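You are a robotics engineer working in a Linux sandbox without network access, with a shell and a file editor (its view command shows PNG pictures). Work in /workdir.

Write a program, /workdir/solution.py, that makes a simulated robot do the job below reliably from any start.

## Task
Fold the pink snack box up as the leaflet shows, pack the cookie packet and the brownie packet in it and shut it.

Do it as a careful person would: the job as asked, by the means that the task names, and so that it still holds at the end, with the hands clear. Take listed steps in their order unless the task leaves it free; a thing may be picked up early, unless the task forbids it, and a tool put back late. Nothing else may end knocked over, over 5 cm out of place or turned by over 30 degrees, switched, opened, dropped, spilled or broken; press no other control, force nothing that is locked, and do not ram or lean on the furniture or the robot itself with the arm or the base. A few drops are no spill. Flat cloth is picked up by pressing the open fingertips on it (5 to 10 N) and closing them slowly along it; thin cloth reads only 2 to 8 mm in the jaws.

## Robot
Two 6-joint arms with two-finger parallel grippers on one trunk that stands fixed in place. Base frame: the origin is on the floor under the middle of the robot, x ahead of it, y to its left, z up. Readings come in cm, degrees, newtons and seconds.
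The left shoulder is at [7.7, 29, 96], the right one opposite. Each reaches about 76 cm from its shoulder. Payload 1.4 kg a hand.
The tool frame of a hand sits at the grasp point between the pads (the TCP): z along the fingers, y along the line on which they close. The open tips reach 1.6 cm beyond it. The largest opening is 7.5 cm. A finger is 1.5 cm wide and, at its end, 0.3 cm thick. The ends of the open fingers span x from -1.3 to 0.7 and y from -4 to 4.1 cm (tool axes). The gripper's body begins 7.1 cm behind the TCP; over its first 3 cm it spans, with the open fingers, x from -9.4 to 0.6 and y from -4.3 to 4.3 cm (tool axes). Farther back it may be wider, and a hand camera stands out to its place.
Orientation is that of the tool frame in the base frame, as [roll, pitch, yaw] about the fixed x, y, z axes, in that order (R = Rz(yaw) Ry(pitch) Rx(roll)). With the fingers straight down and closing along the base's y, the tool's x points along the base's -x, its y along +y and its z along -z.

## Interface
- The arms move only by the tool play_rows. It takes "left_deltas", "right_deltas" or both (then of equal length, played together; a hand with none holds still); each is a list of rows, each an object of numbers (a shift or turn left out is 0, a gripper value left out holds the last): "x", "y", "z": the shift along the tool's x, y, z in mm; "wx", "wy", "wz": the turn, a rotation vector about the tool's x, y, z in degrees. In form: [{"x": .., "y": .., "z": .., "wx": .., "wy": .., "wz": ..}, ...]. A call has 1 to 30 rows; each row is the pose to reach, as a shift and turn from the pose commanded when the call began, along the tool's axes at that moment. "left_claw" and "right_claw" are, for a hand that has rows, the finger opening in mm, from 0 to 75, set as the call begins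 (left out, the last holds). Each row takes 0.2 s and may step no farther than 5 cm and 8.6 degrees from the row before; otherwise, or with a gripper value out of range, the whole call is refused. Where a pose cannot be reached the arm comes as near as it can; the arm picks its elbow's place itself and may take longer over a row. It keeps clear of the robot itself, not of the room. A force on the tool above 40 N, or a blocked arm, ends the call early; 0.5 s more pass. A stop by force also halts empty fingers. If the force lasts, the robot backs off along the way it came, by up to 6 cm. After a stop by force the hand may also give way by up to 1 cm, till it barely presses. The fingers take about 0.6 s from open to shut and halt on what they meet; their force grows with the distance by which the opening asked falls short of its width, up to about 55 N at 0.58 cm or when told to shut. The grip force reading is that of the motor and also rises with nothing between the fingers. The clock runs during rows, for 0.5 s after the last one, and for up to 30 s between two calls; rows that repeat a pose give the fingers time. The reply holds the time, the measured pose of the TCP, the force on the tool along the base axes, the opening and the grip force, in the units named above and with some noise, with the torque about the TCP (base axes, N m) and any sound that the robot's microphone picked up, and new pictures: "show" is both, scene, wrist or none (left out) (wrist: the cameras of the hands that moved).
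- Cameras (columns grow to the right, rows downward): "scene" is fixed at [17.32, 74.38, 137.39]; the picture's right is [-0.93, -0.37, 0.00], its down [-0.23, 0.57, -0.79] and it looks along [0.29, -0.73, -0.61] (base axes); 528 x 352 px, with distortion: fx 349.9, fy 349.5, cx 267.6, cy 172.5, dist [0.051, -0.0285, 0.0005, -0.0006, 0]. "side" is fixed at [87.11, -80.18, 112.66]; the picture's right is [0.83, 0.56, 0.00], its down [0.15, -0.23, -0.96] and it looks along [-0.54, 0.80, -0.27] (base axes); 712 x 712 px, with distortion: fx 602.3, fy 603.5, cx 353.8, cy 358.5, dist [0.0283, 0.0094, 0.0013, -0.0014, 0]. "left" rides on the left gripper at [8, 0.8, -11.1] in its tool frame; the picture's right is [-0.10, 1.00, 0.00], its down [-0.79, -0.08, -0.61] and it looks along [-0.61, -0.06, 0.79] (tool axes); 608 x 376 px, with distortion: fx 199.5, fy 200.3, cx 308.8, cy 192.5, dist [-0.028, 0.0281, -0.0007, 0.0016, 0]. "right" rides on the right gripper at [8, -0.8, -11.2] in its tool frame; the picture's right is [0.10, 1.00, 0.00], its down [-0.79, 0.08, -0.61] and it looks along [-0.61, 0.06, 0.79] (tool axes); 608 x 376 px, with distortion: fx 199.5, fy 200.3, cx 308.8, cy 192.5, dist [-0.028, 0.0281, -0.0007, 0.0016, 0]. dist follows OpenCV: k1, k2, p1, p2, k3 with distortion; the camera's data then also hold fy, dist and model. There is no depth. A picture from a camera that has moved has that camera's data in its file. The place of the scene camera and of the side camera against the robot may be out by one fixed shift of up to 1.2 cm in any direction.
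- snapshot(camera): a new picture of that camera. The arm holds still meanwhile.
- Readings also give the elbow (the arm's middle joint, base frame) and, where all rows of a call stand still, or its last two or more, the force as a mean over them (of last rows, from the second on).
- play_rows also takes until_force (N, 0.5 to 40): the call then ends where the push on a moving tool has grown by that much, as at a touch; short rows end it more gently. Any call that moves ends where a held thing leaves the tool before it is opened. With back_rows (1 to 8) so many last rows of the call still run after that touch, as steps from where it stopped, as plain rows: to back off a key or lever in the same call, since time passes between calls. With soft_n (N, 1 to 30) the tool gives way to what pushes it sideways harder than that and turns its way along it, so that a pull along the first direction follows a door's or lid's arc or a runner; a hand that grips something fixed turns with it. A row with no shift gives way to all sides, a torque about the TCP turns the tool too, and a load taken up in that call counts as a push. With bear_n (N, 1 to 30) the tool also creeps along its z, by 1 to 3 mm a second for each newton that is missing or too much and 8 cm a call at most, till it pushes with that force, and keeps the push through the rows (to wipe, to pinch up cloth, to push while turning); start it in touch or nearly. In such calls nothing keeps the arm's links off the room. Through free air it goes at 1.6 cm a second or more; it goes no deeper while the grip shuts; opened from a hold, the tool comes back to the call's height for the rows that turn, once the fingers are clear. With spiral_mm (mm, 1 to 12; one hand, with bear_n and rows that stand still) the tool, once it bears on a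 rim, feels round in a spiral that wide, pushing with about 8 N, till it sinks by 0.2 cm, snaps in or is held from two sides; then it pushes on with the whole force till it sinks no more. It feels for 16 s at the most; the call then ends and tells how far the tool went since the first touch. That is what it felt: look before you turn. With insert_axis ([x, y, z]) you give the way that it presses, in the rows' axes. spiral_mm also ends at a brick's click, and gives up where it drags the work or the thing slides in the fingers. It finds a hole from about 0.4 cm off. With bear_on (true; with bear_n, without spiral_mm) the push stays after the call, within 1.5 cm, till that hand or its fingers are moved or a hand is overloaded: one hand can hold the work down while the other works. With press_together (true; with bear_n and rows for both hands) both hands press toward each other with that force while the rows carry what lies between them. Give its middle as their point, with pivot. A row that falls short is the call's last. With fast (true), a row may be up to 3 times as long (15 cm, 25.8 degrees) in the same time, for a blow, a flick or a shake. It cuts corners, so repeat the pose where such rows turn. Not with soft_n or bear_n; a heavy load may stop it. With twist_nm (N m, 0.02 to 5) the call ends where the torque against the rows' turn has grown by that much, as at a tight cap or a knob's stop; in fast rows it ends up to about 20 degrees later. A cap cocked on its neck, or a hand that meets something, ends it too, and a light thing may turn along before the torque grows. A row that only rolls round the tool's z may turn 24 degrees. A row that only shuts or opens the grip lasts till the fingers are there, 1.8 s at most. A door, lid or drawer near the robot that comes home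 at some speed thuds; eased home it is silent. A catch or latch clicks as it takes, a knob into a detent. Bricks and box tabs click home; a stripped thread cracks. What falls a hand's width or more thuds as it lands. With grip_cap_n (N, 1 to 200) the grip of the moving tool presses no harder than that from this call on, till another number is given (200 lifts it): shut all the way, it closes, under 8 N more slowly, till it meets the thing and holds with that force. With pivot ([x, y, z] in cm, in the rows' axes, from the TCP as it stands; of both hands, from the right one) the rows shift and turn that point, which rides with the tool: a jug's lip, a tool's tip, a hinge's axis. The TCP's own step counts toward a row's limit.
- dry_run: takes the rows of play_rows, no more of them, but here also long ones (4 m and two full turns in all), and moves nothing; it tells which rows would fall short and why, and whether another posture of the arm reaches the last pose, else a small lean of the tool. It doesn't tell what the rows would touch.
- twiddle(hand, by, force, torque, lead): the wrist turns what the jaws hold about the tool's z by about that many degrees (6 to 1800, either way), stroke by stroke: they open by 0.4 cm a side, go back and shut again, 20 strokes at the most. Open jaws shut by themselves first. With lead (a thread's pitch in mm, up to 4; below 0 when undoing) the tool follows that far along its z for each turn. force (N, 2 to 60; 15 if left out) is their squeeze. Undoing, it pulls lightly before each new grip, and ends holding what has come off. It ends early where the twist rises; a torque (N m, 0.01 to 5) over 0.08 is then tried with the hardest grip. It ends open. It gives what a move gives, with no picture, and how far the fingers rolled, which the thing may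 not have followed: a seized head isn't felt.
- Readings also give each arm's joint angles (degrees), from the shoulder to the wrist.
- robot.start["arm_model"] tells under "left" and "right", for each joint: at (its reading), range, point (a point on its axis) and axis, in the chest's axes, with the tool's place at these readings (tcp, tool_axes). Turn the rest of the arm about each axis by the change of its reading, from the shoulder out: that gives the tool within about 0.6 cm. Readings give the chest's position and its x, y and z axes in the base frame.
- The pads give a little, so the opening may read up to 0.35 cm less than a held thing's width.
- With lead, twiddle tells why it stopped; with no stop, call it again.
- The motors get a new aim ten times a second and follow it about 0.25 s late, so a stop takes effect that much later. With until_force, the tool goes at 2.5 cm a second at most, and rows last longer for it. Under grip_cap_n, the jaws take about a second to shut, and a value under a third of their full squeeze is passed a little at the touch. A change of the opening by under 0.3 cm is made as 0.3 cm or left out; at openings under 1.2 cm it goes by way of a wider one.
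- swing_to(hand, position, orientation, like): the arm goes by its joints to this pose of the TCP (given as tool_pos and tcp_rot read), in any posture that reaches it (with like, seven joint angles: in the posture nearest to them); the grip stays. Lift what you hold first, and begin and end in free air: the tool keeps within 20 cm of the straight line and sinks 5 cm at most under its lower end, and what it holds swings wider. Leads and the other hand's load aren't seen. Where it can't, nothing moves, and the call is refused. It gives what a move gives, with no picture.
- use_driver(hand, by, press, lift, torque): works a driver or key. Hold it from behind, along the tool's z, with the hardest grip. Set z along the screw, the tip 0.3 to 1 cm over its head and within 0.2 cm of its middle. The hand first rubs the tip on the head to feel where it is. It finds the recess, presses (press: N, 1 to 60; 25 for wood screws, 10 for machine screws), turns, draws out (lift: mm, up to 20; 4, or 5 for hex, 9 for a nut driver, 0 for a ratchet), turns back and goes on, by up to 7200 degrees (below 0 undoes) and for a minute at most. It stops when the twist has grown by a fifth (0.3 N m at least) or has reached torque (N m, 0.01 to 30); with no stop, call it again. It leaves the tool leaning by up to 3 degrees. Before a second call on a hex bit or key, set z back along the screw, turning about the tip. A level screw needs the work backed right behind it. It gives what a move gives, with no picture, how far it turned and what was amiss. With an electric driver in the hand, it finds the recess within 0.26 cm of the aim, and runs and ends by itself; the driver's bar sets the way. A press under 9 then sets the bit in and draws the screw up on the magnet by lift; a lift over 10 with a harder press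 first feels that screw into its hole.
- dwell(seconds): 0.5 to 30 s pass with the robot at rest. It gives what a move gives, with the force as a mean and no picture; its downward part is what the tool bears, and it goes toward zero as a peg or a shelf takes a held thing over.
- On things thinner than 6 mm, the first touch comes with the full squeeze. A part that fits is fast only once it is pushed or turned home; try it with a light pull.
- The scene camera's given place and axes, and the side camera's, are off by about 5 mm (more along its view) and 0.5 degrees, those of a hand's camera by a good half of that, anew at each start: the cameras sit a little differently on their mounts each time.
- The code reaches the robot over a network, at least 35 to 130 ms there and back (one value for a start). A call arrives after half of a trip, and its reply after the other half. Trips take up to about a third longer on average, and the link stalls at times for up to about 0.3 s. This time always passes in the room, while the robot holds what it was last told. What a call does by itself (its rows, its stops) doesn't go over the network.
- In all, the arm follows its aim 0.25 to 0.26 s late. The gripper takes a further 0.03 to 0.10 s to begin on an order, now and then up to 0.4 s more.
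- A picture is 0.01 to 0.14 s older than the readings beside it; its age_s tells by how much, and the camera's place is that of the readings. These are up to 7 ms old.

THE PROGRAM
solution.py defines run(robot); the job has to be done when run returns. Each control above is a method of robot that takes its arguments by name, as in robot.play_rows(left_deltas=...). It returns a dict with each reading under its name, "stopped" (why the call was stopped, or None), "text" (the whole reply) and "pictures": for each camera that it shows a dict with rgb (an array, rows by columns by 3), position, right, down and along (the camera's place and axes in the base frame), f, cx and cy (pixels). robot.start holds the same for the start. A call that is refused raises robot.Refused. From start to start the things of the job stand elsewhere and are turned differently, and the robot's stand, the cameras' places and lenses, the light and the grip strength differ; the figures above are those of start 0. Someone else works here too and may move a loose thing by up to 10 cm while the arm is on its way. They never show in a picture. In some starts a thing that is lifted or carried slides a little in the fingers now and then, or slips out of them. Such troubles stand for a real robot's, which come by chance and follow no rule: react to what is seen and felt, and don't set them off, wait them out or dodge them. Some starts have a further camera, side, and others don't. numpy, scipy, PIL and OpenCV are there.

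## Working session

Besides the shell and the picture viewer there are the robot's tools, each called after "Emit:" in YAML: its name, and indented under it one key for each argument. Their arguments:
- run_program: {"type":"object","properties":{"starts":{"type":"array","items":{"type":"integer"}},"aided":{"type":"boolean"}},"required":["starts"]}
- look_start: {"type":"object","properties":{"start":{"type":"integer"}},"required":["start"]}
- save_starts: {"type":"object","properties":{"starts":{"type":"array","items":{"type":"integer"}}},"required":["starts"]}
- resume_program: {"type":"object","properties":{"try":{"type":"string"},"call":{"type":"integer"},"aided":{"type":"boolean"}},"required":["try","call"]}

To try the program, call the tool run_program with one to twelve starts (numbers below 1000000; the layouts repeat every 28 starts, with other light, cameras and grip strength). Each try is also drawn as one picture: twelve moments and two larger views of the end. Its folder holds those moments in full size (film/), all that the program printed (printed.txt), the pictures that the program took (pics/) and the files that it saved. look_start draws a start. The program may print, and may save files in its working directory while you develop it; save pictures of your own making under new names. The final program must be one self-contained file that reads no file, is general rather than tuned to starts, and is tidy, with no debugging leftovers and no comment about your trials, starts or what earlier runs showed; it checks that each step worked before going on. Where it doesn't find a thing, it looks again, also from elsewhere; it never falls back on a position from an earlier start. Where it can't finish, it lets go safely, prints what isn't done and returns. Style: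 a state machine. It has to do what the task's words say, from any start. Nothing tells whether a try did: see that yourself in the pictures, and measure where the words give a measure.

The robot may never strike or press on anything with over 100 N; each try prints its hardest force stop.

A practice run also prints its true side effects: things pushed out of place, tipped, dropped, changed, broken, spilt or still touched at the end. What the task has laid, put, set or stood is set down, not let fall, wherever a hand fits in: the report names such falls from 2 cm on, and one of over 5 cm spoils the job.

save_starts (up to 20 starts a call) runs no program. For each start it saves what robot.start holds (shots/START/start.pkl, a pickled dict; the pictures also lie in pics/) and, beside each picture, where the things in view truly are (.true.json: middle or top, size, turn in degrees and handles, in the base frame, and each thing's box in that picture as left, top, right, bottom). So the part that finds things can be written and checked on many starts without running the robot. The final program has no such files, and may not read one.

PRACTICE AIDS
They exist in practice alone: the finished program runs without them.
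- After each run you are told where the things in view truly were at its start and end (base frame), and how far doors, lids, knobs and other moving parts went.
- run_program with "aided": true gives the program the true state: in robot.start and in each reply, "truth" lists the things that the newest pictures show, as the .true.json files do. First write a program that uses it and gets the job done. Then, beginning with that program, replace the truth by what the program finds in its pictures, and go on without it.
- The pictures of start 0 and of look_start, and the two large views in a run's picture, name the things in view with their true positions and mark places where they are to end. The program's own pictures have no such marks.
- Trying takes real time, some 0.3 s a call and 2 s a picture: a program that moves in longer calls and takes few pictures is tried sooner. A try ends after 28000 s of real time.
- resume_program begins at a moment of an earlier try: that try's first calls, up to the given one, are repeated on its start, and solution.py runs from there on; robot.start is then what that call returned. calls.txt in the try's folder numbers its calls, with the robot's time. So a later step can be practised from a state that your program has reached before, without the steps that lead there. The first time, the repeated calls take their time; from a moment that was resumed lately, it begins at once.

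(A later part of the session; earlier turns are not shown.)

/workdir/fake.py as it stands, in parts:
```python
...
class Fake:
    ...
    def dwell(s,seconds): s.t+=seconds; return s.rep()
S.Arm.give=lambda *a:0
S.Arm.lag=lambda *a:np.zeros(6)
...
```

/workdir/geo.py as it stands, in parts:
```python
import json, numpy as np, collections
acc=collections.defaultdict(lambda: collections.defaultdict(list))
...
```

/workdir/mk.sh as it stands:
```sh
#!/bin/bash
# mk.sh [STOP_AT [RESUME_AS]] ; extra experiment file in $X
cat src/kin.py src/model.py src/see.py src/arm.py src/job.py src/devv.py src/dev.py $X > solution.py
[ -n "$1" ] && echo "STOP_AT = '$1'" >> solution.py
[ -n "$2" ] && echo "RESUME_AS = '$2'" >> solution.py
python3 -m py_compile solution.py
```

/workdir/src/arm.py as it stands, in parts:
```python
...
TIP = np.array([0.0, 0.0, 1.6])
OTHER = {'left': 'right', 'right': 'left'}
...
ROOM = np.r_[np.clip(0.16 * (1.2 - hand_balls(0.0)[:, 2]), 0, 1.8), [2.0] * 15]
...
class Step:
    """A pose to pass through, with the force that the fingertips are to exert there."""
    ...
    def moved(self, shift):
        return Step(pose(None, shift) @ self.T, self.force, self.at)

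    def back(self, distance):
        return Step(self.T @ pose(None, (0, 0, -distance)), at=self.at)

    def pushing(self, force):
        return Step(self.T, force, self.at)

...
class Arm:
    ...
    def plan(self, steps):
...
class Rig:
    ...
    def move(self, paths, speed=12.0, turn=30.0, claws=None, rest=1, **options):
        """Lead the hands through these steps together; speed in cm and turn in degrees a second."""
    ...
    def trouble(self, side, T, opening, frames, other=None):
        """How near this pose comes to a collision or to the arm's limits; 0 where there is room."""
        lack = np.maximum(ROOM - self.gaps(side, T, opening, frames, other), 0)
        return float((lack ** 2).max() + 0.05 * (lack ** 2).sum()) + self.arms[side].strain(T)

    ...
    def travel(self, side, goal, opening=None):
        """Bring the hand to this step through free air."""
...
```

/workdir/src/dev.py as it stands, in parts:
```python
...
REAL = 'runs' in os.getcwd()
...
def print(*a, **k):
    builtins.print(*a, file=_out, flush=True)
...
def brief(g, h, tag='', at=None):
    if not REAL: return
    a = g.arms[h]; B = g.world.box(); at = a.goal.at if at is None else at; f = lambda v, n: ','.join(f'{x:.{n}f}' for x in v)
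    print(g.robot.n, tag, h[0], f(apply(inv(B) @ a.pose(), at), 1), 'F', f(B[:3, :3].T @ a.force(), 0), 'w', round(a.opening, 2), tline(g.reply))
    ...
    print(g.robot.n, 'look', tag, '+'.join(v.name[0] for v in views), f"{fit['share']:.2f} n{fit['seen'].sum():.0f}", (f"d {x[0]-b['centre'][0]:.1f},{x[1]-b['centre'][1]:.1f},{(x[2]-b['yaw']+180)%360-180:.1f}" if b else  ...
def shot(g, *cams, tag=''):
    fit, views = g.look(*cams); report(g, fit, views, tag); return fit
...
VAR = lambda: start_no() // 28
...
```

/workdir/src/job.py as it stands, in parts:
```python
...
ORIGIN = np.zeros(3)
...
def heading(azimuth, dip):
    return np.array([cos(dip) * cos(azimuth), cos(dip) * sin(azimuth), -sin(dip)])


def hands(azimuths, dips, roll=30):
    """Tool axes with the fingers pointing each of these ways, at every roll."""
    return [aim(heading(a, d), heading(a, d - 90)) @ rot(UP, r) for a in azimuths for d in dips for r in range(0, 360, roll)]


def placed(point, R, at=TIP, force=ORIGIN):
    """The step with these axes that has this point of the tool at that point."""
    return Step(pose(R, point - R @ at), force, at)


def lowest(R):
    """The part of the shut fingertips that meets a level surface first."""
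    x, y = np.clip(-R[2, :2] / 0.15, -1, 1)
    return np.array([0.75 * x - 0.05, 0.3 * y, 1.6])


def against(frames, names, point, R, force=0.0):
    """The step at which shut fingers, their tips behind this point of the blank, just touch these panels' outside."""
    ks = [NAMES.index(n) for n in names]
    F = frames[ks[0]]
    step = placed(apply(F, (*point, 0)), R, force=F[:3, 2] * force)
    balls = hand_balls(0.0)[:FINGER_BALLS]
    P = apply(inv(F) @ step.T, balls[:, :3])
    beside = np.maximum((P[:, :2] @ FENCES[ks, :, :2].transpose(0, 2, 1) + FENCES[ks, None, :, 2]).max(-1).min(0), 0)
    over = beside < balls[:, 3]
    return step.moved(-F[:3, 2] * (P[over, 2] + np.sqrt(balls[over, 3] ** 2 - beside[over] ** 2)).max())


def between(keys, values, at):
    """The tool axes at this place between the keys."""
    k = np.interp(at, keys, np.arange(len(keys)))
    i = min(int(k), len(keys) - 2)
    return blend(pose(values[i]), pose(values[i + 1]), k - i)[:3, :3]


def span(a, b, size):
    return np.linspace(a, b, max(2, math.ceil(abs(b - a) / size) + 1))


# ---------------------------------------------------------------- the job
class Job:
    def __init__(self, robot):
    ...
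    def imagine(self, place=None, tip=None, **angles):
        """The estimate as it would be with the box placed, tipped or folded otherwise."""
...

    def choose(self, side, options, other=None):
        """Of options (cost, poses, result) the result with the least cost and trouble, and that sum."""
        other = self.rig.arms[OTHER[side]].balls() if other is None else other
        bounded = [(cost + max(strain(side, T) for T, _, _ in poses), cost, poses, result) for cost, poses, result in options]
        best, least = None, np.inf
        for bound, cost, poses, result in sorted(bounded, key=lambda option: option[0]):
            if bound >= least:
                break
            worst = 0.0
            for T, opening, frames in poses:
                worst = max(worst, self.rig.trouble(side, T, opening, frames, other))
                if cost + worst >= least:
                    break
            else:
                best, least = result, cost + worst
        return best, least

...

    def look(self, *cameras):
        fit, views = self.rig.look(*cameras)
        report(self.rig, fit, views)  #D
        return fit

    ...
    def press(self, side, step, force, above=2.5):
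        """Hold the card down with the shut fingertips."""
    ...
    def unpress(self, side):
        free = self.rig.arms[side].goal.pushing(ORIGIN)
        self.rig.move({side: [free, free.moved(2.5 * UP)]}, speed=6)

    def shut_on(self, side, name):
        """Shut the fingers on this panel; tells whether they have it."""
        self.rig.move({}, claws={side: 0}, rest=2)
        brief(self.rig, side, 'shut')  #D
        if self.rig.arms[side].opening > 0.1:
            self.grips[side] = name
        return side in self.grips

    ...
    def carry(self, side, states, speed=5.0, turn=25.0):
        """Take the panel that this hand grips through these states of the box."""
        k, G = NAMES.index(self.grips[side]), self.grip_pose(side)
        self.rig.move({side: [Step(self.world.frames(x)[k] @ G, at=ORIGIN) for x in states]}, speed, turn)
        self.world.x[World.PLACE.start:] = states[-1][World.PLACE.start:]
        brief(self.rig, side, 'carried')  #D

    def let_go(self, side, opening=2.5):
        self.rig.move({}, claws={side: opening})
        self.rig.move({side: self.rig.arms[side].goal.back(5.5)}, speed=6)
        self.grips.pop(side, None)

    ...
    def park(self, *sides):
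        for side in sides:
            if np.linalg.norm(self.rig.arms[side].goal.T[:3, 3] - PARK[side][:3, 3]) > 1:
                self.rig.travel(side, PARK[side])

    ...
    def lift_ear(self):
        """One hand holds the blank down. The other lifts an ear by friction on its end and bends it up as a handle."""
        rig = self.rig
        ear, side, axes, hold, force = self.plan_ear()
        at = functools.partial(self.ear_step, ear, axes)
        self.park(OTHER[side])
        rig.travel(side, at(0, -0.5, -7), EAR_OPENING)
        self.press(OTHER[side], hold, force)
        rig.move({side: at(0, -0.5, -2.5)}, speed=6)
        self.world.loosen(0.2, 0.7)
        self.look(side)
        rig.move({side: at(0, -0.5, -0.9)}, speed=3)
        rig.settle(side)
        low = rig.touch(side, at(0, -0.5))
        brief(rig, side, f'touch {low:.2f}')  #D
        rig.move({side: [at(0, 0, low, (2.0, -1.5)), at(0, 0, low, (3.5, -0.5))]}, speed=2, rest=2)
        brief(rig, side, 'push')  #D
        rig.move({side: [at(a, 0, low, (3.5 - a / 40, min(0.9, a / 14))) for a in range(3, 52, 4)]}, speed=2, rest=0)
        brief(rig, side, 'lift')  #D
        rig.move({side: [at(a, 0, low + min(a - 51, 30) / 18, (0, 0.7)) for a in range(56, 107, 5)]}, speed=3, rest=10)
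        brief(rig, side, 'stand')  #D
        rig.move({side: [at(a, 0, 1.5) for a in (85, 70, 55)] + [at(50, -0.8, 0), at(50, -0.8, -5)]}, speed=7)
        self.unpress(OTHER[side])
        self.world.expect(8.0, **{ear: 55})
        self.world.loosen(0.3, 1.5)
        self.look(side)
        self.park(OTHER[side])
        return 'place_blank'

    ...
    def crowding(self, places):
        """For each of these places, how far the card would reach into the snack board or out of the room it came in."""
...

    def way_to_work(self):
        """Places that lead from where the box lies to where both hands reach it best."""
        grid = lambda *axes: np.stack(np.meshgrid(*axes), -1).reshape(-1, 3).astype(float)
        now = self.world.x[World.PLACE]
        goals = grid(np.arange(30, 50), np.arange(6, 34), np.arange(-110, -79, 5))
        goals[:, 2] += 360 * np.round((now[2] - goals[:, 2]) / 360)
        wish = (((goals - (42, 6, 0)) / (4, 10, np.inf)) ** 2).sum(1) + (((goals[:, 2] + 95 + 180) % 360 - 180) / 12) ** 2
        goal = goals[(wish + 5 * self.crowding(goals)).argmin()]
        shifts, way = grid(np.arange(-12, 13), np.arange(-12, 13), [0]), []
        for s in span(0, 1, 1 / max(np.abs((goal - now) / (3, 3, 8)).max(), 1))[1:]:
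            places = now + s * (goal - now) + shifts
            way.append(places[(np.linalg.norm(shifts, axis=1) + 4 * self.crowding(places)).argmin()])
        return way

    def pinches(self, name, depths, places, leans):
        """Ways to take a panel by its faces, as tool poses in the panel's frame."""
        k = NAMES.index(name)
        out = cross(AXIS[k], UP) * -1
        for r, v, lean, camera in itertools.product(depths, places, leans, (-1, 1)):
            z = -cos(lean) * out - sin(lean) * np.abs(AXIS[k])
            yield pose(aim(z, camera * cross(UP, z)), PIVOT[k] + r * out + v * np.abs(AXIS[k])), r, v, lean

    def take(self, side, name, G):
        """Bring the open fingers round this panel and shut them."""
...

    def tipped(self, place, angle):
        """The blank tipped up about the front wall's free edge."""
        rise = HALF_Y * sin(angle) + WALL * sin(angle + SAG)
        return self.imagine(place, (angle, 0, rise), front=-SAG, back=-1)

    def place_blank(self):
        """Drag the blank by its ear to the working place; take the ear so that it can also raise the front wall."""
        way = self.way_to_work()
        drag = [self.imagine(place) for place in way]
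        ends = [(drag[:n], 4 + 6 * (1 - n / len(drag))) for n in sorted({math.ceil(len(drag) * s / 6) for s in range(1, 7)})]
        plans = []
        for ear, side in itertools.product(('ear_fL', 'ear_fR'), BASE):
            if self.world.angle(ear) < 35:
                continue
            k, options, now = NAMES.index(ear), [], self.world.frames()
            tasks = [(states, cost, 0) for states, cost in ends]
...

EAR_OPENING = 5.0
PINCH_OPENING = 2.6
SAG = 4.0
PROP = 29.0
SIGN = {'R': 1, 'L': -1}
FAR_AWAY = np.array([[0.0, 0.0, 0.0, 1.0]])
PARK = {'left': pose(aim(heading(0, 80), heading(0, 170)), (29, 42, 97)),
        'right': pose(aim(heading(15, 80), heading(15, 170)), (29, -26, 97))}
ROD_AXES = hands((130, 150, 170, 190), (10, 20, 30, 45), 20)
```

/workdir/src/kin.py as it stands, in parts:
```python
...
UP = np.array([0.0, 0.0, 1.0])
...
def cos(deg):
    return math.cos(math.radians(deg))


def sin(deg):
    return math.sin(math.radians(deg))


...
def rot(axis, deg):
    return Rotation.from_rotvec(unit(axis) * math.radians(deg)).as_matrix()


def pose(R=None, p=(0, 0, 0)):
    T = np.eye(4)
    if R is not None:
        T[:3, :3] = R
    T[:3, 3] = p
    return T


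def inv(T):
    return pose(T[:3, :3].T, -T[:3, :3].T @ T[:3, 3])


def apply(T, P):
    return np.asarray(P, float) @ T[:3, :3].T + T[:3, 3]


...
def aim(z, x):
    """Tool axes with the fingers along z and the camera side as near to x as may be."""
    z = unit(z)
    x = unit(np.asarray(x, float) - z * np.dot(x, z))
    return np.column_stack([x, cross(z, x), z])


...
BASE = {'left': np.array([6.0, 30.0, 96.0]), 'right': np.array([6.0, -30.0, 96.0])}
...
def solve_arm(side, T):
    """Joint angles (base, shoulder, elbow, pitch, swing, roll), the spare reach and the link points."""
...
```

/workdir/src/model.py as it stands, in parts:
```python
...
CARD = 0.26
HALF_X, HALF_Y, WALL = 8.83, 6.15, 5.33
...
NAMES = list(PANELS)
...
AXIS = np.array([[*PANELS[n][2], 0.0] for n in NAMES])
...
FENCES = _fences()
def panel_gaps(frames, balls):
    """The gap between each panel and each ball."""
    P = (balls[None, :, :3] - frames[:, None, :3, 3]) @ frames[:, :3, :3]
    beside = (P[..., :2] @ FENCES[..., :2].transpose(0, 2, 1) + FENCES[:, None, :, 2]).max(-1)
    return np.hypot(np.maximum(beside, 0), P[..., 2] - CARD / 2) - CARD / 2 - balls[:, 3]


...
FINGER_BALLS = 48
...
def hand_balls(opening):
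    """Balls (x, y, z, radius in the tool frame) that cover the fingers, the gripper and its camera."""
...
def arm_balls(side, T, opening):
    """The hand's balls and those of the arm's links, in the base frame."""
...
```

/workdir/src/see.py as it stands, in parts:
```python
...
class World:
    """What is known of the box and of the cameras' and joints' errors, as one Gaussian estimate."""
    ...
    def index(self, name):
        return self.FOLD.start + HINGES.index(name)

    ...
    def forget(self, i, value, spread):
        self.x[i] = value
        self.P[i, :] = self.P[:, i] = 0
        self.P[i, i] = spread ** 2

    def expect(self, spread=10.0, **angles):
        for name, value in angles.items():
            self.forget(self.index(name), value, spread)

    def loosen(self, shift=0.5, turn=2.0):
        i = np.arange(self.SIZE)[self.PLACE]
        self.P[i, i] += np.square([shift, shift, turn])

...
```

```bash
cd /workdir; python3 - <<'E'
s=open('src/job.py').read()
a=s.index("def against("); b=s.index("def between(")
s=s[:a]+'''def against(frames, names, point, R, force=0.0):
    """The step at which shut fingers, their tips behind this point of the blank, just touch these panels' outside."""
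    ks = [NAMES.index(n) for n in names]
    F = frames[ks[0]]
    step = placed(apply(F, (*point, 0)), R, force=F[:3, 2] * force)
    balls = hand_balls(0.0)[:FINGER_BALLS]
    P = apply(inv(F) @ step.T, balls[:, :3])
    beside = np.maximum((P[:, :2] @ FENCES[ks, :, :2].transpose(0, 2, 1) + FENCES[ks, None, :, 2]).max(-1).min(0), 0)
    over = beside < balls[:, 3]
    return step.moved(-F[:3, 2] * (P[over, 2] + np.sqrt(balls[over, 3] ** 2 - beside[over] ** 2)).max())


'''+s[b:]
a=s.index("    def choose("); b=s.index("    def look(")
s=s[:a]+'''    def level(self):
        """The axes of the box as it would stand flat on the table."""
        return rot(UP, self.world.x[World.PLACE][2])

    def choose(self, side, options, other=None):
        """Of options (cost, poses, result) the result with the least cost and trouble, and that sum."""
        other = self.rig.arms[OTHER[side]].balls() if other is None else other
        strain = self.rig.arms[side].strain
        bounded = [(cost + max(strain(T) for T, _, _ in poses), cost, poses, result) for cost, poses, result in options]
        best, least = None, np.inf
        for bound, cost, poses, result in sorted(bounded, key=lambda option: option[0]):
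            if bound >= least:
                break
            worst = 0.0
            for T, opening, frames in poses:
                worst = max(worst, self.rig.trouble(side, T, opening, frames, other))
                if cost + worst >= least:
                    break
            else:
                best, least = result, cost + worst
                chosen = poses  #D
        explain(self, side, least, chosen, other)  #D
        return best, least

    def plan_push(self, side, push, keys, first=None):
        """Tool axes for a push at these angles, so that the arm has room and turns little between them."""
        arm, other, level = self.rig.arms[side], self.rig.arms[OTHER[side]].balls(), self.level()
        total, chains, last = None, None, None
        for angle in keys:
            frames, options = self.frames(**push.state(angle)), []
            normal = frames[NAMES.index(push.panels[0])][:3, 2]
            for R in [first] if first is not None and last is None else PUSH_AXES:
                facing = level @ R[:, 2] @ normal
                if facing > -0.55 or R is first:
                    T = against(frames, push.panels, push.point, level @ R).T
                    options.append((arm.strain(T), (max(-facing - 0.1, facing - 0.75, 0) / 0.4) ** 2, T, R))
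            options.sort(key=lambda option: option[0])
            options = options[:max(20, sum(option[0] < 1.5 for option in options))]
            costs = np.array([cost + self.rig.trouble(side, T, 0, frames, other) for _, cost, T, _ in options])
            q = np.array([solve_arm(side, T)[0] for _, _, T, _ in options]) * (1, 1, 1, 1, 1, 0.7)
            if last is None:
                total, chains = costs, [[option[3]] for option in options]
            else:
                ways = total[:, None] + (cdist(last, q) / 70) ** 2
                total, chains = costs + ways.min(0), [chains[i] + [o[3]] for i, o in zip(ways.argmin(0), options)]
            last = q
        axes = chains[total.argmin()]
        explain(self, side, total.min(), [(self.push_step(push, a, R).T, 0, self.frames(**push.state(a))) for a, R in zip(keys, axes)], other)  #D
        return axes

    def push_step(self, push, angle, axes, force=0.0):
        return against(self.frames(**push.state(angle)), push.panels, push.point, self.level() @ axes, force)

    def pusher(self, side, push, keys, first=None):
        """A function that gives the steps of this push from one angle to another."""
        axes = self.plan_push(side, push, keys, first)
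        return lambda a, b, force=0.0: [self.push_step(push, c, between(keys, axes, c), force) for c in span(a, b, 7)]

    def wait(self, seconds):
        for part in np.diff(span(0, seconds, 30)):
            self.rig.take(self.rig.robot.dwell(seconds=max(float(part), 0.5)))

'''+s[b:]
s=s.replace('''# ---------------------------------------------------------------- the job
''','''Push = collections.namedtuple('Push', 'panels point state')    # what is pushed, where, and the folds at each angle


# ---------------------------------------------------------------- the job
''')
# ear lift
a=s.index("        rig.move({side: [at(a, 0, low, (3.5 - a / 40"); b=s.index("        self.unpress(OTHER[side])\n        self.world.expect(8.0, **{ear: 55})")
s=s[:a]+'''        rig.move({side: [at(a, 0, low, (3.5 - a / 40, min(0.9, a / 14))) for a in range(3, 36, 4)]}, speed=2, rest=0)
        brief(rig, side, 'lift')  #D
        level = lambda a, inside=0.0, force=0.0: at(a, inside, low + 5.7 * (sin(a) - sin(35)), (force * cos(a), force * sin(a)))
        rig.move({side: [level(a, 0, 1.6) for a in range(40, 101, 10)]}, speed=3, rest=10)
        brief(rig, side, 'stand')  #D
        rig.move({side: [level(60), level(35, -0.7), at(35, -0.7, -6)]}, speed=7)
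'''+s[b:]
a=s.index("    def tipped("); b=s.index("EAR_OPENING = 5.0")
s=s[:a]+'''    def tipped(self, place, wall, bend, back=2.0):
        """The front wall at this angle to the table, and the base tipped up about their crease to bend it so far."""
        tip = bend - wall
        shift = HALF_Y * (cos(tip) - 1) * np.array([-sin(place[2]), cos(place[2]), 0])
        return self.imagine(place + shift, (tip, 0, HALF_Y * sin(tip)), front=bend, back=back)

    def lifted(self, place):
        return self.imagine(place, (-SAG, 0, LIFT - 0.5), front=-SAG, back=-2)

    def place_blank(self):
        """Drag the blank by its ear to the working place; take the ear so that it can also raise the front wall."""
        way = self.way_to_work()
        drag = [self.imagine(place) for place in way]
        ends = [(drag[:n], 4 + 6 * (1 - n / len(drag))) for n in sorted({math.ceil(len(drag) * s / 6) for s in range(1, 7)})]
        plans = []
        for ear, side in itertools.product(('ear_fL', 'ear_fR'), BASE):
            if self.world.angle(ear) < 35:
                continue
            k, options, now = NAMES.index(ear), [], self.world.frames()
            tasks = [(states, cost, None) for states, cost in ends]
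            if (ear, side) == ('ear_fL', 'left'):
                tasks += [(drag + [self.lifted(way[-1]), self.tipped(way[-1], wall, bend)], (45 - wall) / 50 + (70 - bend) / 12, (wall, bend))
                          for wall in (45, 35, 25, 15) for bend in (70, 62, 54)]
            for (states, cost, raising), upright in itertools.product(tasks, (85, 65)):
                for x in states:
                    x[self.world.index(ear)] = upright
                frames = [self.world.frames(x) for x in states[::-1][:3] + states[:-3:2]]
                for G, r, _, _ in self.pinches(ear, (4.3,), (-8.9,), range(-50, 31, 10)):
                    poses = [(F[k] @ G, 0.3, F) for F in frames] + [(now[k] @ G, PINCH_OPENING, now), (now[k] @ G @ pose(None, (0, 0, -6)), 0, now)]
                    options.append((cost, poses, (ear, side, G, upright, raising, min(len(states), len(way)))))
            plans.append(self.choose(side, options, FAR_AWAY))
        (ear, side, G, upright, self.raising, count), cost = min(plans, key=lambda plan: plan[1])
        print('place', ear, side, G[:3, 2], upright, self.raising, count, len(way), round(cost, 2), way[-1], self.crowding(np.array(way)).max().round(1))  #D
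        self.park(OTHER[side])
        if not self.take(side, ear, G):
            return None
        self.carry(side, [self.imagine(**{ear: a}) for a in span(self.world.angle(ear), upright, 10)])
        self.carry(side, [self.imagine(place) for place in way[:count]], speed=7)
        self.world.loosen(0.5, 2)
        self.look(side)
        if self.raising:
            return 'raise_front'
        self.carry(side, [self.imagine(**{ear: a}) for a in span(upright, 62, 10)])
        self.let_go(side)
        self.world.expect(6.0, **{ear: 60})
        self.world.loosen(0.5, 2)
        self.look(side)
        return 'lift_ear' if count == len(way) and self.world.angle('ear_fL') < 35 else 'place_blank'

    # ------------------------------------------------------------ front and back wall
    def raise_front(self):
        """Lift the blank so that the other hand gets under the lid; between them the hands bend the front wall up."""
        rig, place, (wall, bend) = self.rig, self.world.x[World.PLACE].copy(), self.raising
        under = LID_PUSH._replace(state=lambda a: dict(place=self.tipped(place, 0, a)[World.PLACE], tip=(a, 0, HALF_Y * sin(a)), back=5))
        self.rod_axes = self.plan_push('right', LID_PUSH, (PROP, 70))[0]
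        rod = self.push_step(LID_PUSH, PROP, self.rod_axes)
        aside = rod.moved(self.level() @ (5, 0, 0))
        rig.travel('right', aside, 0)
        self.carry('left', [self.lifted(place)])
        rig.move({'right': rod}, speed=5)
        brief(rig, 'right', 'under')  #D
        self.carry('left', [self.tipped(place, 0, PROP_TIP)] + [self.tipped(place, a, a + PROP_TIP) for a in span(0, wall, 8)], turn=20)
        tips = (PROP_TIP, max(bend - wall, PROP_TIP + 1))
        push = self.pusher('right', under, tips, self.rod_axes)
        rig.move({'right': push(*tips, 0.8)}, speed=7)
        brief(rig, 'right', 'tipped')  #D
        self.wait(15)
        rig.move({'right': push(*tips[::-1])[:-1] + [rod]}, speed=7)
        rest = 0.55 * bend + 4
        self.carry('left', [self.tipped(place, a, a + PROP_TIP) for a in span(wall, min(wall, rest - PROP_TIP), 8)])
        self.let_go('left')
        self.world.x[World.PLACE.start:] = self.tipped(place, rest - PROP_TIP, rest)[World.PLACE.start:]
        self.world.expect(6.0, front=rest, ear_fL=62)
        self.world.expect(2.0, back=2)
        self.world.forget(World.TIP.start, PROP_TIP, 3.0)
        self.world.forget(World.TIP.start + 2, HALF_Y * sin(PROP_TIP), 0.4)
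        self.world.loosen(0.7, 2.5)
        self.look('left')
        return 'raise_back'

    def raise_back(self):
        """With the base held down, swing the lid well over the top so that the back wall stays up."""
        rig, options = self.rig, []
        for (u, v), top in itertools.product(((-4, 0), (-6, 0), (-4, -2)), (145, 135, 125)):
            frames = self.frames(tip=ORIGIN, back=top), self.frames(tip=ORIGIN, back=top - 15)
            for R in hands((0, 20, 45, 70), (65, 55, 45, 35), 30):
                step = placed(apply(frames[0][0], (u, v, CARD)), self.level() @ R, lowest(R))
                options.append(((145 - top) / 20 + 0.15 * (R[2, 2] + 0.9) / 0.2 - 0.1 * v, [(step.T, 0, F) for F in frames], (step, top)))
        (step, top), cost = self.choose('left', options)
        self.press('left', step, 11, 5)
        for i in range(World.TIP.start, World.TIP.stop):
            self.world.forget(i, 0, 0.01)
        self.world.expect(4.0, back=PROP - 4)
        self.world.expect(2.0, lid=4)
        self.world.loosen(0.5, 2)
        self.look('left', 'right')
        self.world.expect(2.0, lid=0)
        push = self.pusher('right', LID_PUSH, (PROP, 70, 100, top), self.rod_axes)
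        rig.move({'right': push(PROP, top, 1.5)}, speed=7)
        brief(rig, 'right', f'rod {top}')  #D
        for hold in ((5, 10, 15, 30, 60) if VAR() % 2 else (60,)):
            rig.move({'right': push(60, top, 1.5)}, speed=8) if hold != 5 and VAR() % 2 else None
            self.wait(hold)
            brief(rig, 'right', f'held {hold}')  #D
            rig.move({'right': push(top, 55)}, speed=8)
            brief(rig, 'right', 'back')  #D
        rig.move({'right': rig.arms['right'].goal.moved(self.level() @ (7, 0, 2))}, speed=8)
        self.world.expect(8.0, back=85)
        self.world.loosen(0.3, 1)
        self.look('left', 'right')
        return 'take_front'

    def hold(self, side, force=7.0):
        """Press the gripped box onto the table."""
        self.rig.move({side: self.rig.arms[side].goal.pushing(-force * UP)})

    def plan_grip(self, side, name, places, states, opening):
        """The best of the ways to take this wall from above, given states that the box is to go through."""
        k, s, options = NAMES.index(name), -SIDE[side], []
        frames = [self.world.frames(x) for x in states]
        for G, _, v, lean in self.pinches(name, (4.0,), places, [-s * a for a in (15, 25, 35, 45)]):
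            poses = [(F[k] @ G, opening, F) for F in frames] + [(frames[0][k] @ G @ pose(None, (0, 0, -5)), opening, frames[0])]
            options.append((((abs(lean) - 35) / 25) ** 2 + 0.1 * (5 - abs(v)), poses, G))
        return self.choose(side, options)[0]

    def take_front(self):
        """The right hand pushes the front wall upright with one finger and shuts on it; then the left lets go of the base."""
        rig, rest = self.rig, self.world.angle('front')
        upright = self.imagine(front=90)
        G = self.plan_grip('right', 'front', (4, 5), [upright], SCOOP_OPENING)
        top = Step(self.world.frames(upright)[NAMES.index('front')] @ G, at=ORIGIN)

        def scoop(a, before=0.0, force=0.0):
            shift = (0, SCOOP_OPENING / 2 - WALL * cos(a) - CARD / 2 - before, min(WALL * sin(a) - 4.0, 0))
            return top.moved(self.level() @ shift).pushing(self.level() @ (0, force * sin(a), force * cos(a)))
        rig.travel('right', scoop(rest, 1.2).back(6.5), SCOOP_OPENING)
        self.look('right')
        top = Step(self.frames(front=90)[NAMES.index('front')] @ G, at=ORIGIN)
        rest = self.world.angle('front')
        rig.move({'right': scoop(rest, 1.0)}, speed=5)
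        rig.move({'right': [scoop(a, 0, 3.0) for a in span(rest, 65, 5)]}, speed=3)
        brief(rig, 'right', 'scooped')  #D
        if not self.shut_on('right', 'front'):
            return None
        rig.move({'right': top})
        self.unpress('left')
        self.world.expect(3.0, front=90)
        self.world.loosen(0.4, 1.5)
        self.look('left', 'right')
        return 'fold_ears'

    # ------------------------------------------------------------ ears and side walls
    def shift_box(self, holder):
        """Slide the held box to where the other hand works best."""
        self.park(OTHER[holder])
        way = self.way_to((44, 0, -90))
        print('shift to', way[-1])  #D
        self.hold(holder, 0)
        self.carry(holder, [self.imagine(place) for place in way], speed=7)
        self.hold(holder)
        self.world.loosen(0.5, 2)
        self.look(holder)

    def fold_ear(self, side, ear, top, seconds):
        """Sweep an ear round far beyond square, so that it springs back to square."""
        rig, s = self.rig, SIGN[ear[-1]]
        push = Push((ear,), (s * 12.8, 8.3 * (1 if 'b' in ear else -1)), lambda a: {ear: a})
        first = self.world.angle(ear) - 15
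        steps = self.pusher(side, push, span(first, top, 45))
        rig.travel(side, steps(first, top)[0].back(5), 0)
        self.look(side)
        rig.move({side: steps(first, top)[0]}, speed=6)
        rig.move({side: steps(first, top, 1.2)}, speed=6, turn=40)
        brief(rig, side, 'swept')  #D
        self.wait(seconds)
        rig.move({side: steps(top, 70)}, speed=7, turn=40)
        rig.move({side: rig.arms[side].goal.back(7)}, speed=8)
        self.world.expect(8.0, **{ear: 92})
        self.world.loosen(0.3, 1)
        self.look(side, OTHER[side])
        brief(rig, side, 'rest')  #D

    def fold_ears(self):
        """While one hand holds the front wall, the other folds in the two ears on its side."""
        holder = next(iter(self.grips))
        side = OTHER[holder]
        if holder == 'right':
            self.shift_box(holder)
        for ear in ('ear_b', 'ear_f'):
            self.fold_ear(side, ear + side[0].upper(), 160, 8)
        return 'hand_over' if side == 'left' else 'fold_side'

    def hand_over(self):
        G = self.plan_grip('left', 'front', (-3, -4, -5), [self.world.x, self.rolled(1)], PINCH_OPENING)
        if not self.take('left', 'front', G):
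            return None
        self.hold('right', 0)
        self.let_go('right')
        self.hold('left')
        return 'fold_ears'

    def rolled(self, s):
        """The box rolled about its other side's crease, so that the flap on this side is off the table."""
        other = {'outer' + ('L' if s > 0 else 'R'): ROLL} if self.world.angle('outer' + ('L' if s > 0 else 'R')) < 45 else {}
        return self.imagine(tip=(0, -s * ROLL, HALF_X * sin(ROLL)), **other)

    def fold_side(self):
        """Push a side flap upright, roll its inner wall over the ears and squeeze it home."""
        rig, holder = self.rig, next(iter(self.grips))
        side = OTHER[holder]
        s, S = SIDE[side], side[0].upper()
        state = lambda outer, roll: {'outer' + S: outer, 'top' + S: roll / 2, 'inner' + S: roll / 2}
        flap = Push(('inner' + S,), (s * 18.2, 0), lambda a: state(a, 0))

        def rolling(axes, v, roll, u, z, opening, lean, force=0.0):
            R = rot((0, s, 0), lean) @ axes
            at = (0, -np.sign(R[0, 1] * s) * opening / 2, 1.6)
            return self.step((s * u, v, z), R, at, force * np.array([-s * cos(roll), 0, -sin(roll)]))

        def raising(axes, lean, a, force=0.0):
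            return self.push_step(flap, a, rot((0, s, 0), np.interp(a, (20, 90), (lean, ROLLING[0][4]))) @ axes, force)
        options = []
        for tilt, v, lean in itertools.product((15, 22, 30, 38), (0, -1), (50, 40, 32)):
            axes = aim((0, sin(tilt), -cos(tilt)), (0, -1, 0))
            poses = [(rolling(axes, v, *key).T, key[3], self.frames(**state(90, key[0]))) for key in ROLLING[::2]]
            poses += [(raising(axes, lean, a).T, 0, self.frames(**state(a, 0))) for a in (20, 55)]
            options.append((tilt / 100 - 0.1 * v + (50 - lean) / 40, poses, (axes, v, lean)))
        (axes, v, lean), _ = self.choose(side, options)
        print('side', axes[:, 2], v, lean)  #D
        under = lambda: raising(axes, lean, 20)
        rig.travel(side, under().moved(self.level() @ (s * 3.5, 0, 0)).back(4), 0)
        self.look(side)
        flat = self.world.x.copy()
        self.hold(holder, 0)
        start = under()
        self.carry(holder, [self.rolled(s)])
        rig.move({side: [start.moved(self.level() @ (s * 3.5, 0, 0)), start]}, speed=5)
        brief(rig, side, 'under')  #D
        self.carry(holder, [flat])
        self.hold(holder, 8)
        rig.move({side: [raising(axes, lean, a, 1.4) for a in span(20, 84, 7)]}, speed=6)
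        brief(rig, side, 'outer')  #D
        for key in ROLLING:
            rig.move({side: rolling(axes, v, *key, 3.3)}, claws={side: key[3]}, speed=4)
            brief(rig, side, f'roll {key[0]}')  #D
        rig.move({side: rolling(axes, v, 180, 8.05, 1.6, 0.9, 0)}, claws={side: 0}, rest=4, grip_cap_n=25)
        brief(rig, side, 'squeezed')  #D
        self.world.expect(3.0, **state(90, 180))
        self.world.loosen(0.4, 1.5)
        self.look(side, holder)
        rig.move({}, claws={side: 3})
        brief(rig, side, 'opened')  #D
        return None


'''+'''EAR_OPENING = 5.0
PINCH_OPENING = 2.6
SCOOP_OPENING = 4.5
SAG = 4.0
LIFT = 11.0
PROP = 40.0
PROP_TIP = 16.0
ROLL = 10.0
SIGN = {'R': 1, 'L': -1}
SIDE = {'right': 1, 'left': -1}
FAR_AWAY = np.array([[0.0, 0.0, 0.0, 1.0]])
PARK = {'left': pose(aim(heading(0, 80), heading(0, 170)), (31, 42, 97)),
        'right': pose(aim(heading(15, 80), heading(15, 170)), (31, -26, 97))}
PUSH_AXES = hands(range(0, 360, 22), (12, 25, 40, 55), 30) + hands(range(0, 360, 45), (70,), 30)
LID_PUSH = Push(('wingR', 'lid'), (9.0, 16.8), lambda a: dict(tip=ORIGIN, back=a))
# Rolling an inner wall: how far it has turned; the pushing fingertip's x and z; the opening; the hand's lean.
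ROLLING = [(0, 9.3, 9.2, 1.5, 25), (25, 7.4, 9.2, 3.0, 20), (50, 5.7, 8.3, 4.5, 12), (75, 4.8, 6.8, 5.6, 4), (110, 4.7, 4.3, 5.2, 0),
           (128, 5.0, 2.9, 4.2, 0), (145, 5.6, 1.9, 3.5, 0), (158, 6.4, 1.6, 2.7, 0), (169, 7.2, 1.6, 1.9, 0)]
'''
s=s.replace('''    def way_to_work(self):
        """Places that lead from where the box lies to where both hands reach it best."""''','''    def way_to(self, wanted):
        """Places that lead from where the box lies to the free place nearest to the wanted one."""''')
s=s.replace("np.arange(6, 34)","np.arange(-4, 34)").replace("(goals - (42, 6, 0)) / (4, 10, np.inf)","(goals - wanted) / (4, 10, np.inf)").replace("goals[:, 2] + 95 + 180","goals[:, 2] - wanted[2] + 180")
s=s.replace("way = self.way_to_work()","way = self.way_to((42, 6, -95))")
s=s.replace('''            z = -cos(lean) * out - sin(lean) * np.abs(AXIS[k])''','''            z = -cos(lean) * out - sin(lean) * np.abs(AXIS[k])''')
s=s.replace("k, s, options = NAMES.index(name), -SIDE[side], []","k, options = NAMES.index(name), []").replace("[-s * a for a in (15, 25, 35, 45)]","[SIDE[side] * a for a in (15, 25, 35, 45)]")
open('src/job.py','w').write(s)
k=open('src/kin.py').read()
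if 'collections' not in k: open('src/kin.py','w').write('import collections\n'+k)
d=open('src/dev.py').read()
d=d.replace("def shot(","""def explain(j, side, cost, poses, other):
    import sys
    tr = [j.rig.trouble(side, T, w, F, other) for T, w, F in poses]; n = int(np.argmax(tr)); T, w, F = poses[n]; who = sys._getframe(1)
    while who.f_code.co_name in ('choose', 'plan_push', 'pusher'): who = who.f_back
    if max(tr) < (0.7 if REAL else float(os.environ.get('TR', 0.7))) or (who.f_code.co_name in ('plan_ear', 'place_blank') and cost > 3.9): return
    gaps = j.rig.gaps(side, T, w, F, other); i = np.maximum(ROOM - gaps, 0).argmax(); b = arm_balls(side, T, w); pg = panel_gaps(F, b)[:, i]
    what = NAMES[pg.argmin()] if pg.min() < gaps[i] + 0.01 else 'table' if b[i, 2] - b[i, 3] - j.world.x[36] < gaps[i] + 0.01 else 'shelf' if b[i, 0] < 25 else 'other'
    print(' plan', who.f_code.co_name, side[0], f'cost {cost:.1f} worst {n}/{len(poses)} {tr[n]:.1f} strain {j.rig.arms[side].strain(T):.1f} ball {i} gap {gaps[i]:.1f} {what}', solve_arm(side, T)[0].round().astype(int))
def shot(""")
open('src/dev.py','w').write(d)
E
sed -i 's/S.Arm.give=lambda \*a:0/S.Arm.give=lambda *a:0/' fake.py
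./mk.sh; time python3 fake.py 25 2>&1 | grep -v '^=='
```

```text
plan_ear ('ear_fL', 'left') 0.12 [ 0.12  0.   -0.99] holder [ 5.47 -7.57  0.4 ] [ 0.21  0.03 -0.98]
place ear_fL left [0.77 0.64 0.  ] 65 (45, 70) 2 2 0.16 [ 42.   6. -95.] 0.0
 plan raise_front r cost 1.3 worst 0/2 0.9 strain 0.0 ball 48 gap 0.5 other [  9  66  74 -15 159  27]
 plan raise_front r cost 1.9 worst 0/2 1.4 strain 0.0 ball 48 gap 0.3 other [  8  68  71 -13 159  27]
 plan raise_back r cost 1.8 worst 0/4 0.9 strain 0.0 ball 48 gap 0.6 other [  9  66  75 -16 159  27]
 plan plan_grip r cost 1.6 worst 0/2 1.4 strain 0.0 ball 43 gap -0.2 other [ 39  29 121  -4 121 -36]
call 73 arms gap 0.4 table 4.3 shelf 10.5
call 74 arms gap 0.7 table 4.3 shelf 10.5
call 75 arms gap -0.0 table 4.7 shelf 10.5
call 76 arms gap -0.0 table 4.7 shelf 10.5
call 77 arms gap -1.4 table 4.7 shelf 10.5
route left lack 0.09
call 81 arms gap 0.1 table 4.7 shelf 11.9
shift to [ 44.   0. -90.]
side [ 0.    0.26 -0.97] -1 50
time 331 calls 154
real	0m39.072s
user	0m33.570s
sys	0m0.543s
```

```bash
cd /workdir; python3 - <<'E'
s=open('src/job.py').read()
a=s.index("    def plan_grip("); b=s.index("        rig.travel('right', scoop(rest, 1.2)")
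s=s[:a]+'''    def plan_grip(self, side, name, places, states, opening, other=None):
        """The best of the ways to take this wall from above, given states that the box is to go through."""
        k, options = NAMES.index(name), []
        frames = [self.world.frames(x) for x in states]
        for G, _, v, lean in self.pinches(name, (4.0,), places, [SIDE[side] * a for a in (15, 25, 35, 45)]):
            poses = [(F[k] @ G, opening, F) for F in frames] + [(frames[0][k] @ G @ pose(None, (0, 0, -5)), opening, frames[0])]
            options.append((((abs(lean) - 35) / 25) ** 2 + 0.1 * (5 - abs(v)), poses, G))
        return self.choose(side, options, other)[0]

    def take_front(self):
        """With the base held down, the right hand pushes the front wall upright with one finger and shuts on it."""
        rig, rest = self.rig, self.world.angle('front')
        upright = self.imagine(front=90)
        G = self.plan_grip('right', 'front', (4, 5), [upright], SCOOP_OPENING, FAR_AWAY)
        top = Step(self.world.frames(upright)[NAMES.index('front')] @ G, at=ORIGIN)

        def scoop(a, before=0.0, force=0.0):
            shift = (0, SCOOP_OPENING / 2 - WALL * cos(a) - CARD / 2 - before, min(WALL * sin(a) - 4.0, 0))
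            return top.moved(self.level() @ shift).pushing(self.level() @ (0, force * sin(a), force * cos(a)))
        busy = np.vstack([arm_balls('right', step.T, SCOOP_OPENING) for step in (scoop(rest, 1.2), scoop(rest, 1.2).back(6.5), top)])
        frames, options = (self.world.frames(), self.world.frames(upright)), []
        for (u, v), R in itertools.product(((-4, 0), (-6, 1.5)), hands((0, 25, 50), (70, 60, 50), 30)):
            step = self.step((u, v, CARD), R, lowest(R))
            options.append((R[2, 2] + 1, [(step.T, 0, F) for F in frames], step))
        step = self.choose('left', options, busy)[0]
        self.unpress('left')
        self.press('left', step, 10)
'''+s[b:]
open('src/job.py','w').write(s)
E
./mk.sh; for s in 25 21; do (python3 fake.py $s 2>&1 | grep -v '^==' > /tmp/f$s.txt) & done; wait; cat /tmp/f25.txt /tmp/f21.txt
```

```text
plan_ear ('ear_fL', 'left') 0.12 [ 0.12  0.   -0.99] holder [ 5.47 -7.57  0.4 ] [ 0.21  0.03 -0.98]
place ear_fL left [0.77 0.64 0.  ] 65 (45, 70) 2 2 0.16 [ 42.   6. -95.] 0.0
 plan raise_front r cost 1.3 worst 0/2 0.9 strain 0.0 ball 48 gap 0.5 other [  9  66  74 -15 159  27]
 plan raise_front r cost 1.9 worst 0/2 1.4 strain 0.0 ball 48 gap 0.3 other [  8  68  71 -13 159  27]
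 plan raise_back r cost 1.8 worst 0/4 0.9 strain 0.0 ball 48 gap 0.6 other [  9  66  75 -16 159  27]
shift to [ 44.   0. -90.]
side [ 0.    0.26 -0.97] -1 50
time 339 calls 159
plan_ear ('ear_fL', 'left') 0.12 [ 0.12  0.   -0.99] holder [ 5.49 -7.57  0.4 ] [ 0.2   0.06 -0.98]
place ear_fL left [0.98 0.17 0.  ] 85 (35, 62) 2 2 1.27 [ 38.  13. -95.] 0.2
shift to [ 43.  13. -90.]
side [ 0.    0.37 -0.93] 0 50
time 339 calls 159
```

Emit:
run_program:
  starts: [53,21]
  aided: true

```text
start 53: the program ran to its end; ended at 326 s after 102 calls; force stops 0; side effects: snack box is still touched; picture: runs/015_start53/film.png
truly, at the start (base frame, cm): pink snack box middle [45.2, 7.1, 76.1], turned -106.0 degrees; cookie packet middle [60.1, -20.4, 77.6], turned -130.0 degrees; pink snack box inside top [45.6, 7.0, 76.3], turned -106.0 degrees; brownie packet middle [54.5, -27.2, 77.6], turned -130.0 degrees; pink snack box left front ear middle [39.9, 20.3, 76.1], turned to -0.0 degrees (shut 90.0, open 0.0); pink snack box left inner wall middle [50.0, 23.9, 76.1], turned to 0.0 degrees (shut 90.0, open 0.0); pink snack box left wall top middle [49.2, 21.1, 76.1], turned to 0.0 degrees (shut 90.0, open 0.0); pink snack box left outer wall middle [48.3, 18.2, 76.1], turned to 0.0 degrees (shut 90.0, open 0.0); pink snack box front wall middle [36.8, 9.5, 76.1], turned to 0.0 degrees (shut 90.0, open 0.0)
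truly, at the end (base frame, cm): pink snack box middle [42.9, 5.0, 76.1], turned -89.0 degrees; cookie packet middle [60.1, -20.4, 77.6], turned -130.0 degrees; pink snack box inside top [43.3, 5.0, 76.3], turned -89.0 degrees; brownie packet middle [54.5, -27.2, 77.6], turned -130.0 degrees; pink snack box left outer wall middle [42.6, 16.5, 76.2], turned to 0.2 degrees (shut 90.0, open 0.0); pink snack box front wall middle [34.3, 4.8, 77.1], turned to 20.4 degrees (shut 90.0, open 0.0); pink snack box left wall top middle [42.5, 19.5, 76.2], turned to -0.0 degrees (shut 90.0, open 0.0); pink snack box right front ear middle [34.6, -6.4, 77.0], turned to 0.2 degrees (shut 90.0, open 0.0); pink snack box left back ear middle [51.3, 16.4, 76.2], turned to 0.1 degrees (shut 90.0, open 0.0); pink snack box left front ear middle [34.6, 15.6, 78.5], turned to 34.1 degrees (shut 90.0, open 0.0); pink snack box left inner wall middle [42.5, 22.4, 76.2], turned to -0.0 degrees (shut 90.0, open 0.0); pink snack box back wall middle [51.7, 5.2, 76.2], turned to 0.1 degrees (shut 90.0, open 0.0); pink snack box right outer wall middle [43.2, -6.5, 76.2], turned to 0.1 degrees (shut 90.0, open 0.0); pink snack box right wall top middle [43.2, -9.5, 76.2], turned to 0.6 degrees (shut 90.0, open 0.0); pink snack box right inner wall middle [43.3, -12.4, 76.2], turned to 0.6 degrees (shut 90.0, open 0.0); pink snack box left lid wing middle [60.3, 15.1, 76.2], turned to 0.0 degrees (shut 90.0, open 0.0)
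truly, parts that move: pink snack box left front ear turns from 90 (shut) to 0 (open) degrees: -0 at the start, -0 to 68.2 on the way, 34.1 at the end; pink snack box left inner wall turns from 90 (shut) to 0 (open) degrees: 0 at the start, 0 to 0 on the way, -0 at the end; pink snack box left wall top turns from 90 (shut) to 0 (open) degrees: 0 at the start, 0 to 0 on the way, -0 at the end; pink snack box left outer wall turns from 90 (shut) to 0 (open) degrees: 0 at the start, 0 to 0.2 on the way, 0.2 at the end; pink snack box front wall turns from 90 (shut) to 0 (open) degrees: 0 at the start, -1.7 to 40.3 on the way, 20.4 at the end; pink snack box back wall turns from 90 (shut) to 0 (open) degrees: -0 at the start, -0.3 to 1.8 on the way, 0.1 at the end; pink snack box left back ear turns from 90 (shut) to 0 (open) degrees: 0 at the start, 0 to 0.1 on the way, 0.1 at the end; pink snack box right outer wall turns from 90 (shut) to 0 (open) degrees: 0 at the start, 0 to 1.9 on the way, 0.1 at the end

start 21: the program ran to its end; ended at 83 s after 48 calls; force stops 0; side effects: none; picture: runs/015_start21/film.png
truly, at the start (base frame, cm): pink snack box middle [37.5, 7.9, 76.1], turned -97.0 degrees; cookie packet middle [48.5, -13.7, 77.6], turned -103.0 degrees; pink snack box inside top [37.9, 7.9, 76.3], turned -97.0 degrees; brownie packet middle [46.4, -22.2, 77.6], turned -103.0 degrees; pink snack box front wall middle [28.8, 9.0, 76.1], turned to 0.0 degrees (shut 90.0, open 0.0); pink snack box right front ear middle [27.6, -2.2, 76.1], turned to -0.0 degrees (shut 90.0, open 0.0); pink snack box left front ear middle [30.2, 20.1, 76.1], turned to -0.0 degrees (shut 90.0, open 0.0); pink snack box right outer wall middle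 [36.1, -3.5, 76.1], turned to 0.0 degrees (shut 90.0, open 0.0); pink snack box right wall top middle [35.8, -6.4, 76.1], turned to 0.0 degrees (shut 90.0, open 0.0); pink snack box left outer wall middle [38.8, 19.4, 76.1], turned to 0.0 degrees (shut 90.0, open 0.0); pink snack box right inner wall middle [35.4, -9.4, 76.1], turned to 0.0 degrees (shut 90.0, open 0.0); pink snack box back wall middle [46.2, 6.9, 76.1], turned to -0.0 degrees (shut 90.0, open 0.0); pink snack box left wall top middle [39.2, 22.3, 76.1], turned to 0.0 degrees (shut 90.0, open 0.0); pink snack box right back ear middle [44.8, -4.2, 76.1], turned to 0.0 degrees (shut 90.0, open 0.0); pink snack box left inner wall middle [39.5, 25.2, 76.1], turned to 0.0 degrees (shut 90.0, open 0.0); pink snack box left back ear middle [47.4, 18.0, 76.1], turned to 0.0 degrees (shut 90.0, open 0.0)
truly, at the end (base frame, cm): pink snack box middle [37.6, 5.4, 76.2], turned -94.0 degrees; cookie packet middle [48.9, -14.5, 77.6], turned -101.0 degrees; pink snack box inside top [38.0, 5.4, 76.3], turned -94.0 degrees; brownie packet middle [47.1, -23.1, 77.6], turned -101.0 degrees; pink snack box left front ear middle [29.8, 17.1, 76.9], turned to 15.1 degrees (shut 90.0, open 0.0); pink snack box left wall top middle [38.7, 19.9, 76.2], turned to -0.0 degrees (shut 90.0, open 0.0); pink snack box left outer wall middle [38.4, 16.9, 76.2], turned to 0.1 degrees (shut 90.0, open 0.0); pink snack box left inner wall middle [38.9, 22.8, 76.2], turned to -0.0 degrees (shut 90.0, open 0.0); pink snack box front wall middle [28.9, 6.1, 76.2], turned to -0.0 degrees (shut 90.0, open 0.0); pink snack box left back ear middle [47.1, 16.0, 76.2], turned to 0.0 degrees (shut 90.0, open 0.0); pink snack box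 back wall middle [46.4, 4.8, 76.2], turned to 0.0 degrees (shut 90.0, open 0.0); pink snack box right inner wall middle [36.4, -12.0, 76.2], turned to -0.0 degrees (shut 90.0, open 0.0); pink snack box right front ear middle [28.2, -5.1, 76.2], turned to 0.0 degrees (shut 90.0, open 0.0); pink snack box right wall top middle [36.6, -9.0, 76.2], turned to -0.0 degrees (shut 90.0, open 0.0); pink snack box left lid wing middle [55.9, 13.8, 76.2], turned to 0.0 degrees (shut 90.0, open 0.0); pink snack box right outer wall middle [36.8, -6.0, 76.2], turned to 0.0 degrees (shut 90.0, open 0.0)
truly, parts that move: pink snack box front wall turns from 90 (shut) to 0 (open) degrees: 0 at the start, 0 to 0 on the way, -0 at the end; pink snack box right front ear turns from 90 (shut) to 0 (open) degrees: -0 at the start, -0 to -0 on the way, 0 at the end; pink snack box left front ear turns from 90 (shut) to 0 (open) degrees: -0 at the start, -0 to 50.2 on the way, 15.1 at the end; pink snack box right outer wall turns from 90 (shut) to 0 (open) degrees: 0 at the start, 0 to 0 on the way, 0 at the end; pink snack box right wall top turns from 90 (shut) to 0 (open) degrees: 0 at the start, 0 to 0 on the way, -0 at the end; pink snack box left outer wall turns from 90 (shut) to 0 (open) degrees: 0 at the start, 0 to 0.1 on the way, 0.1 at the end; pink snack box right inner wall turns from 90 (shut) to 0 (open) degrees: 0 at the start, 0 to 0 on the way, -0 at the end; pink snack box back wall turns from 90 (shut) to 0 (open) degrees: -0 at the start, -0 to -0 on the way, 0 at the end
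```

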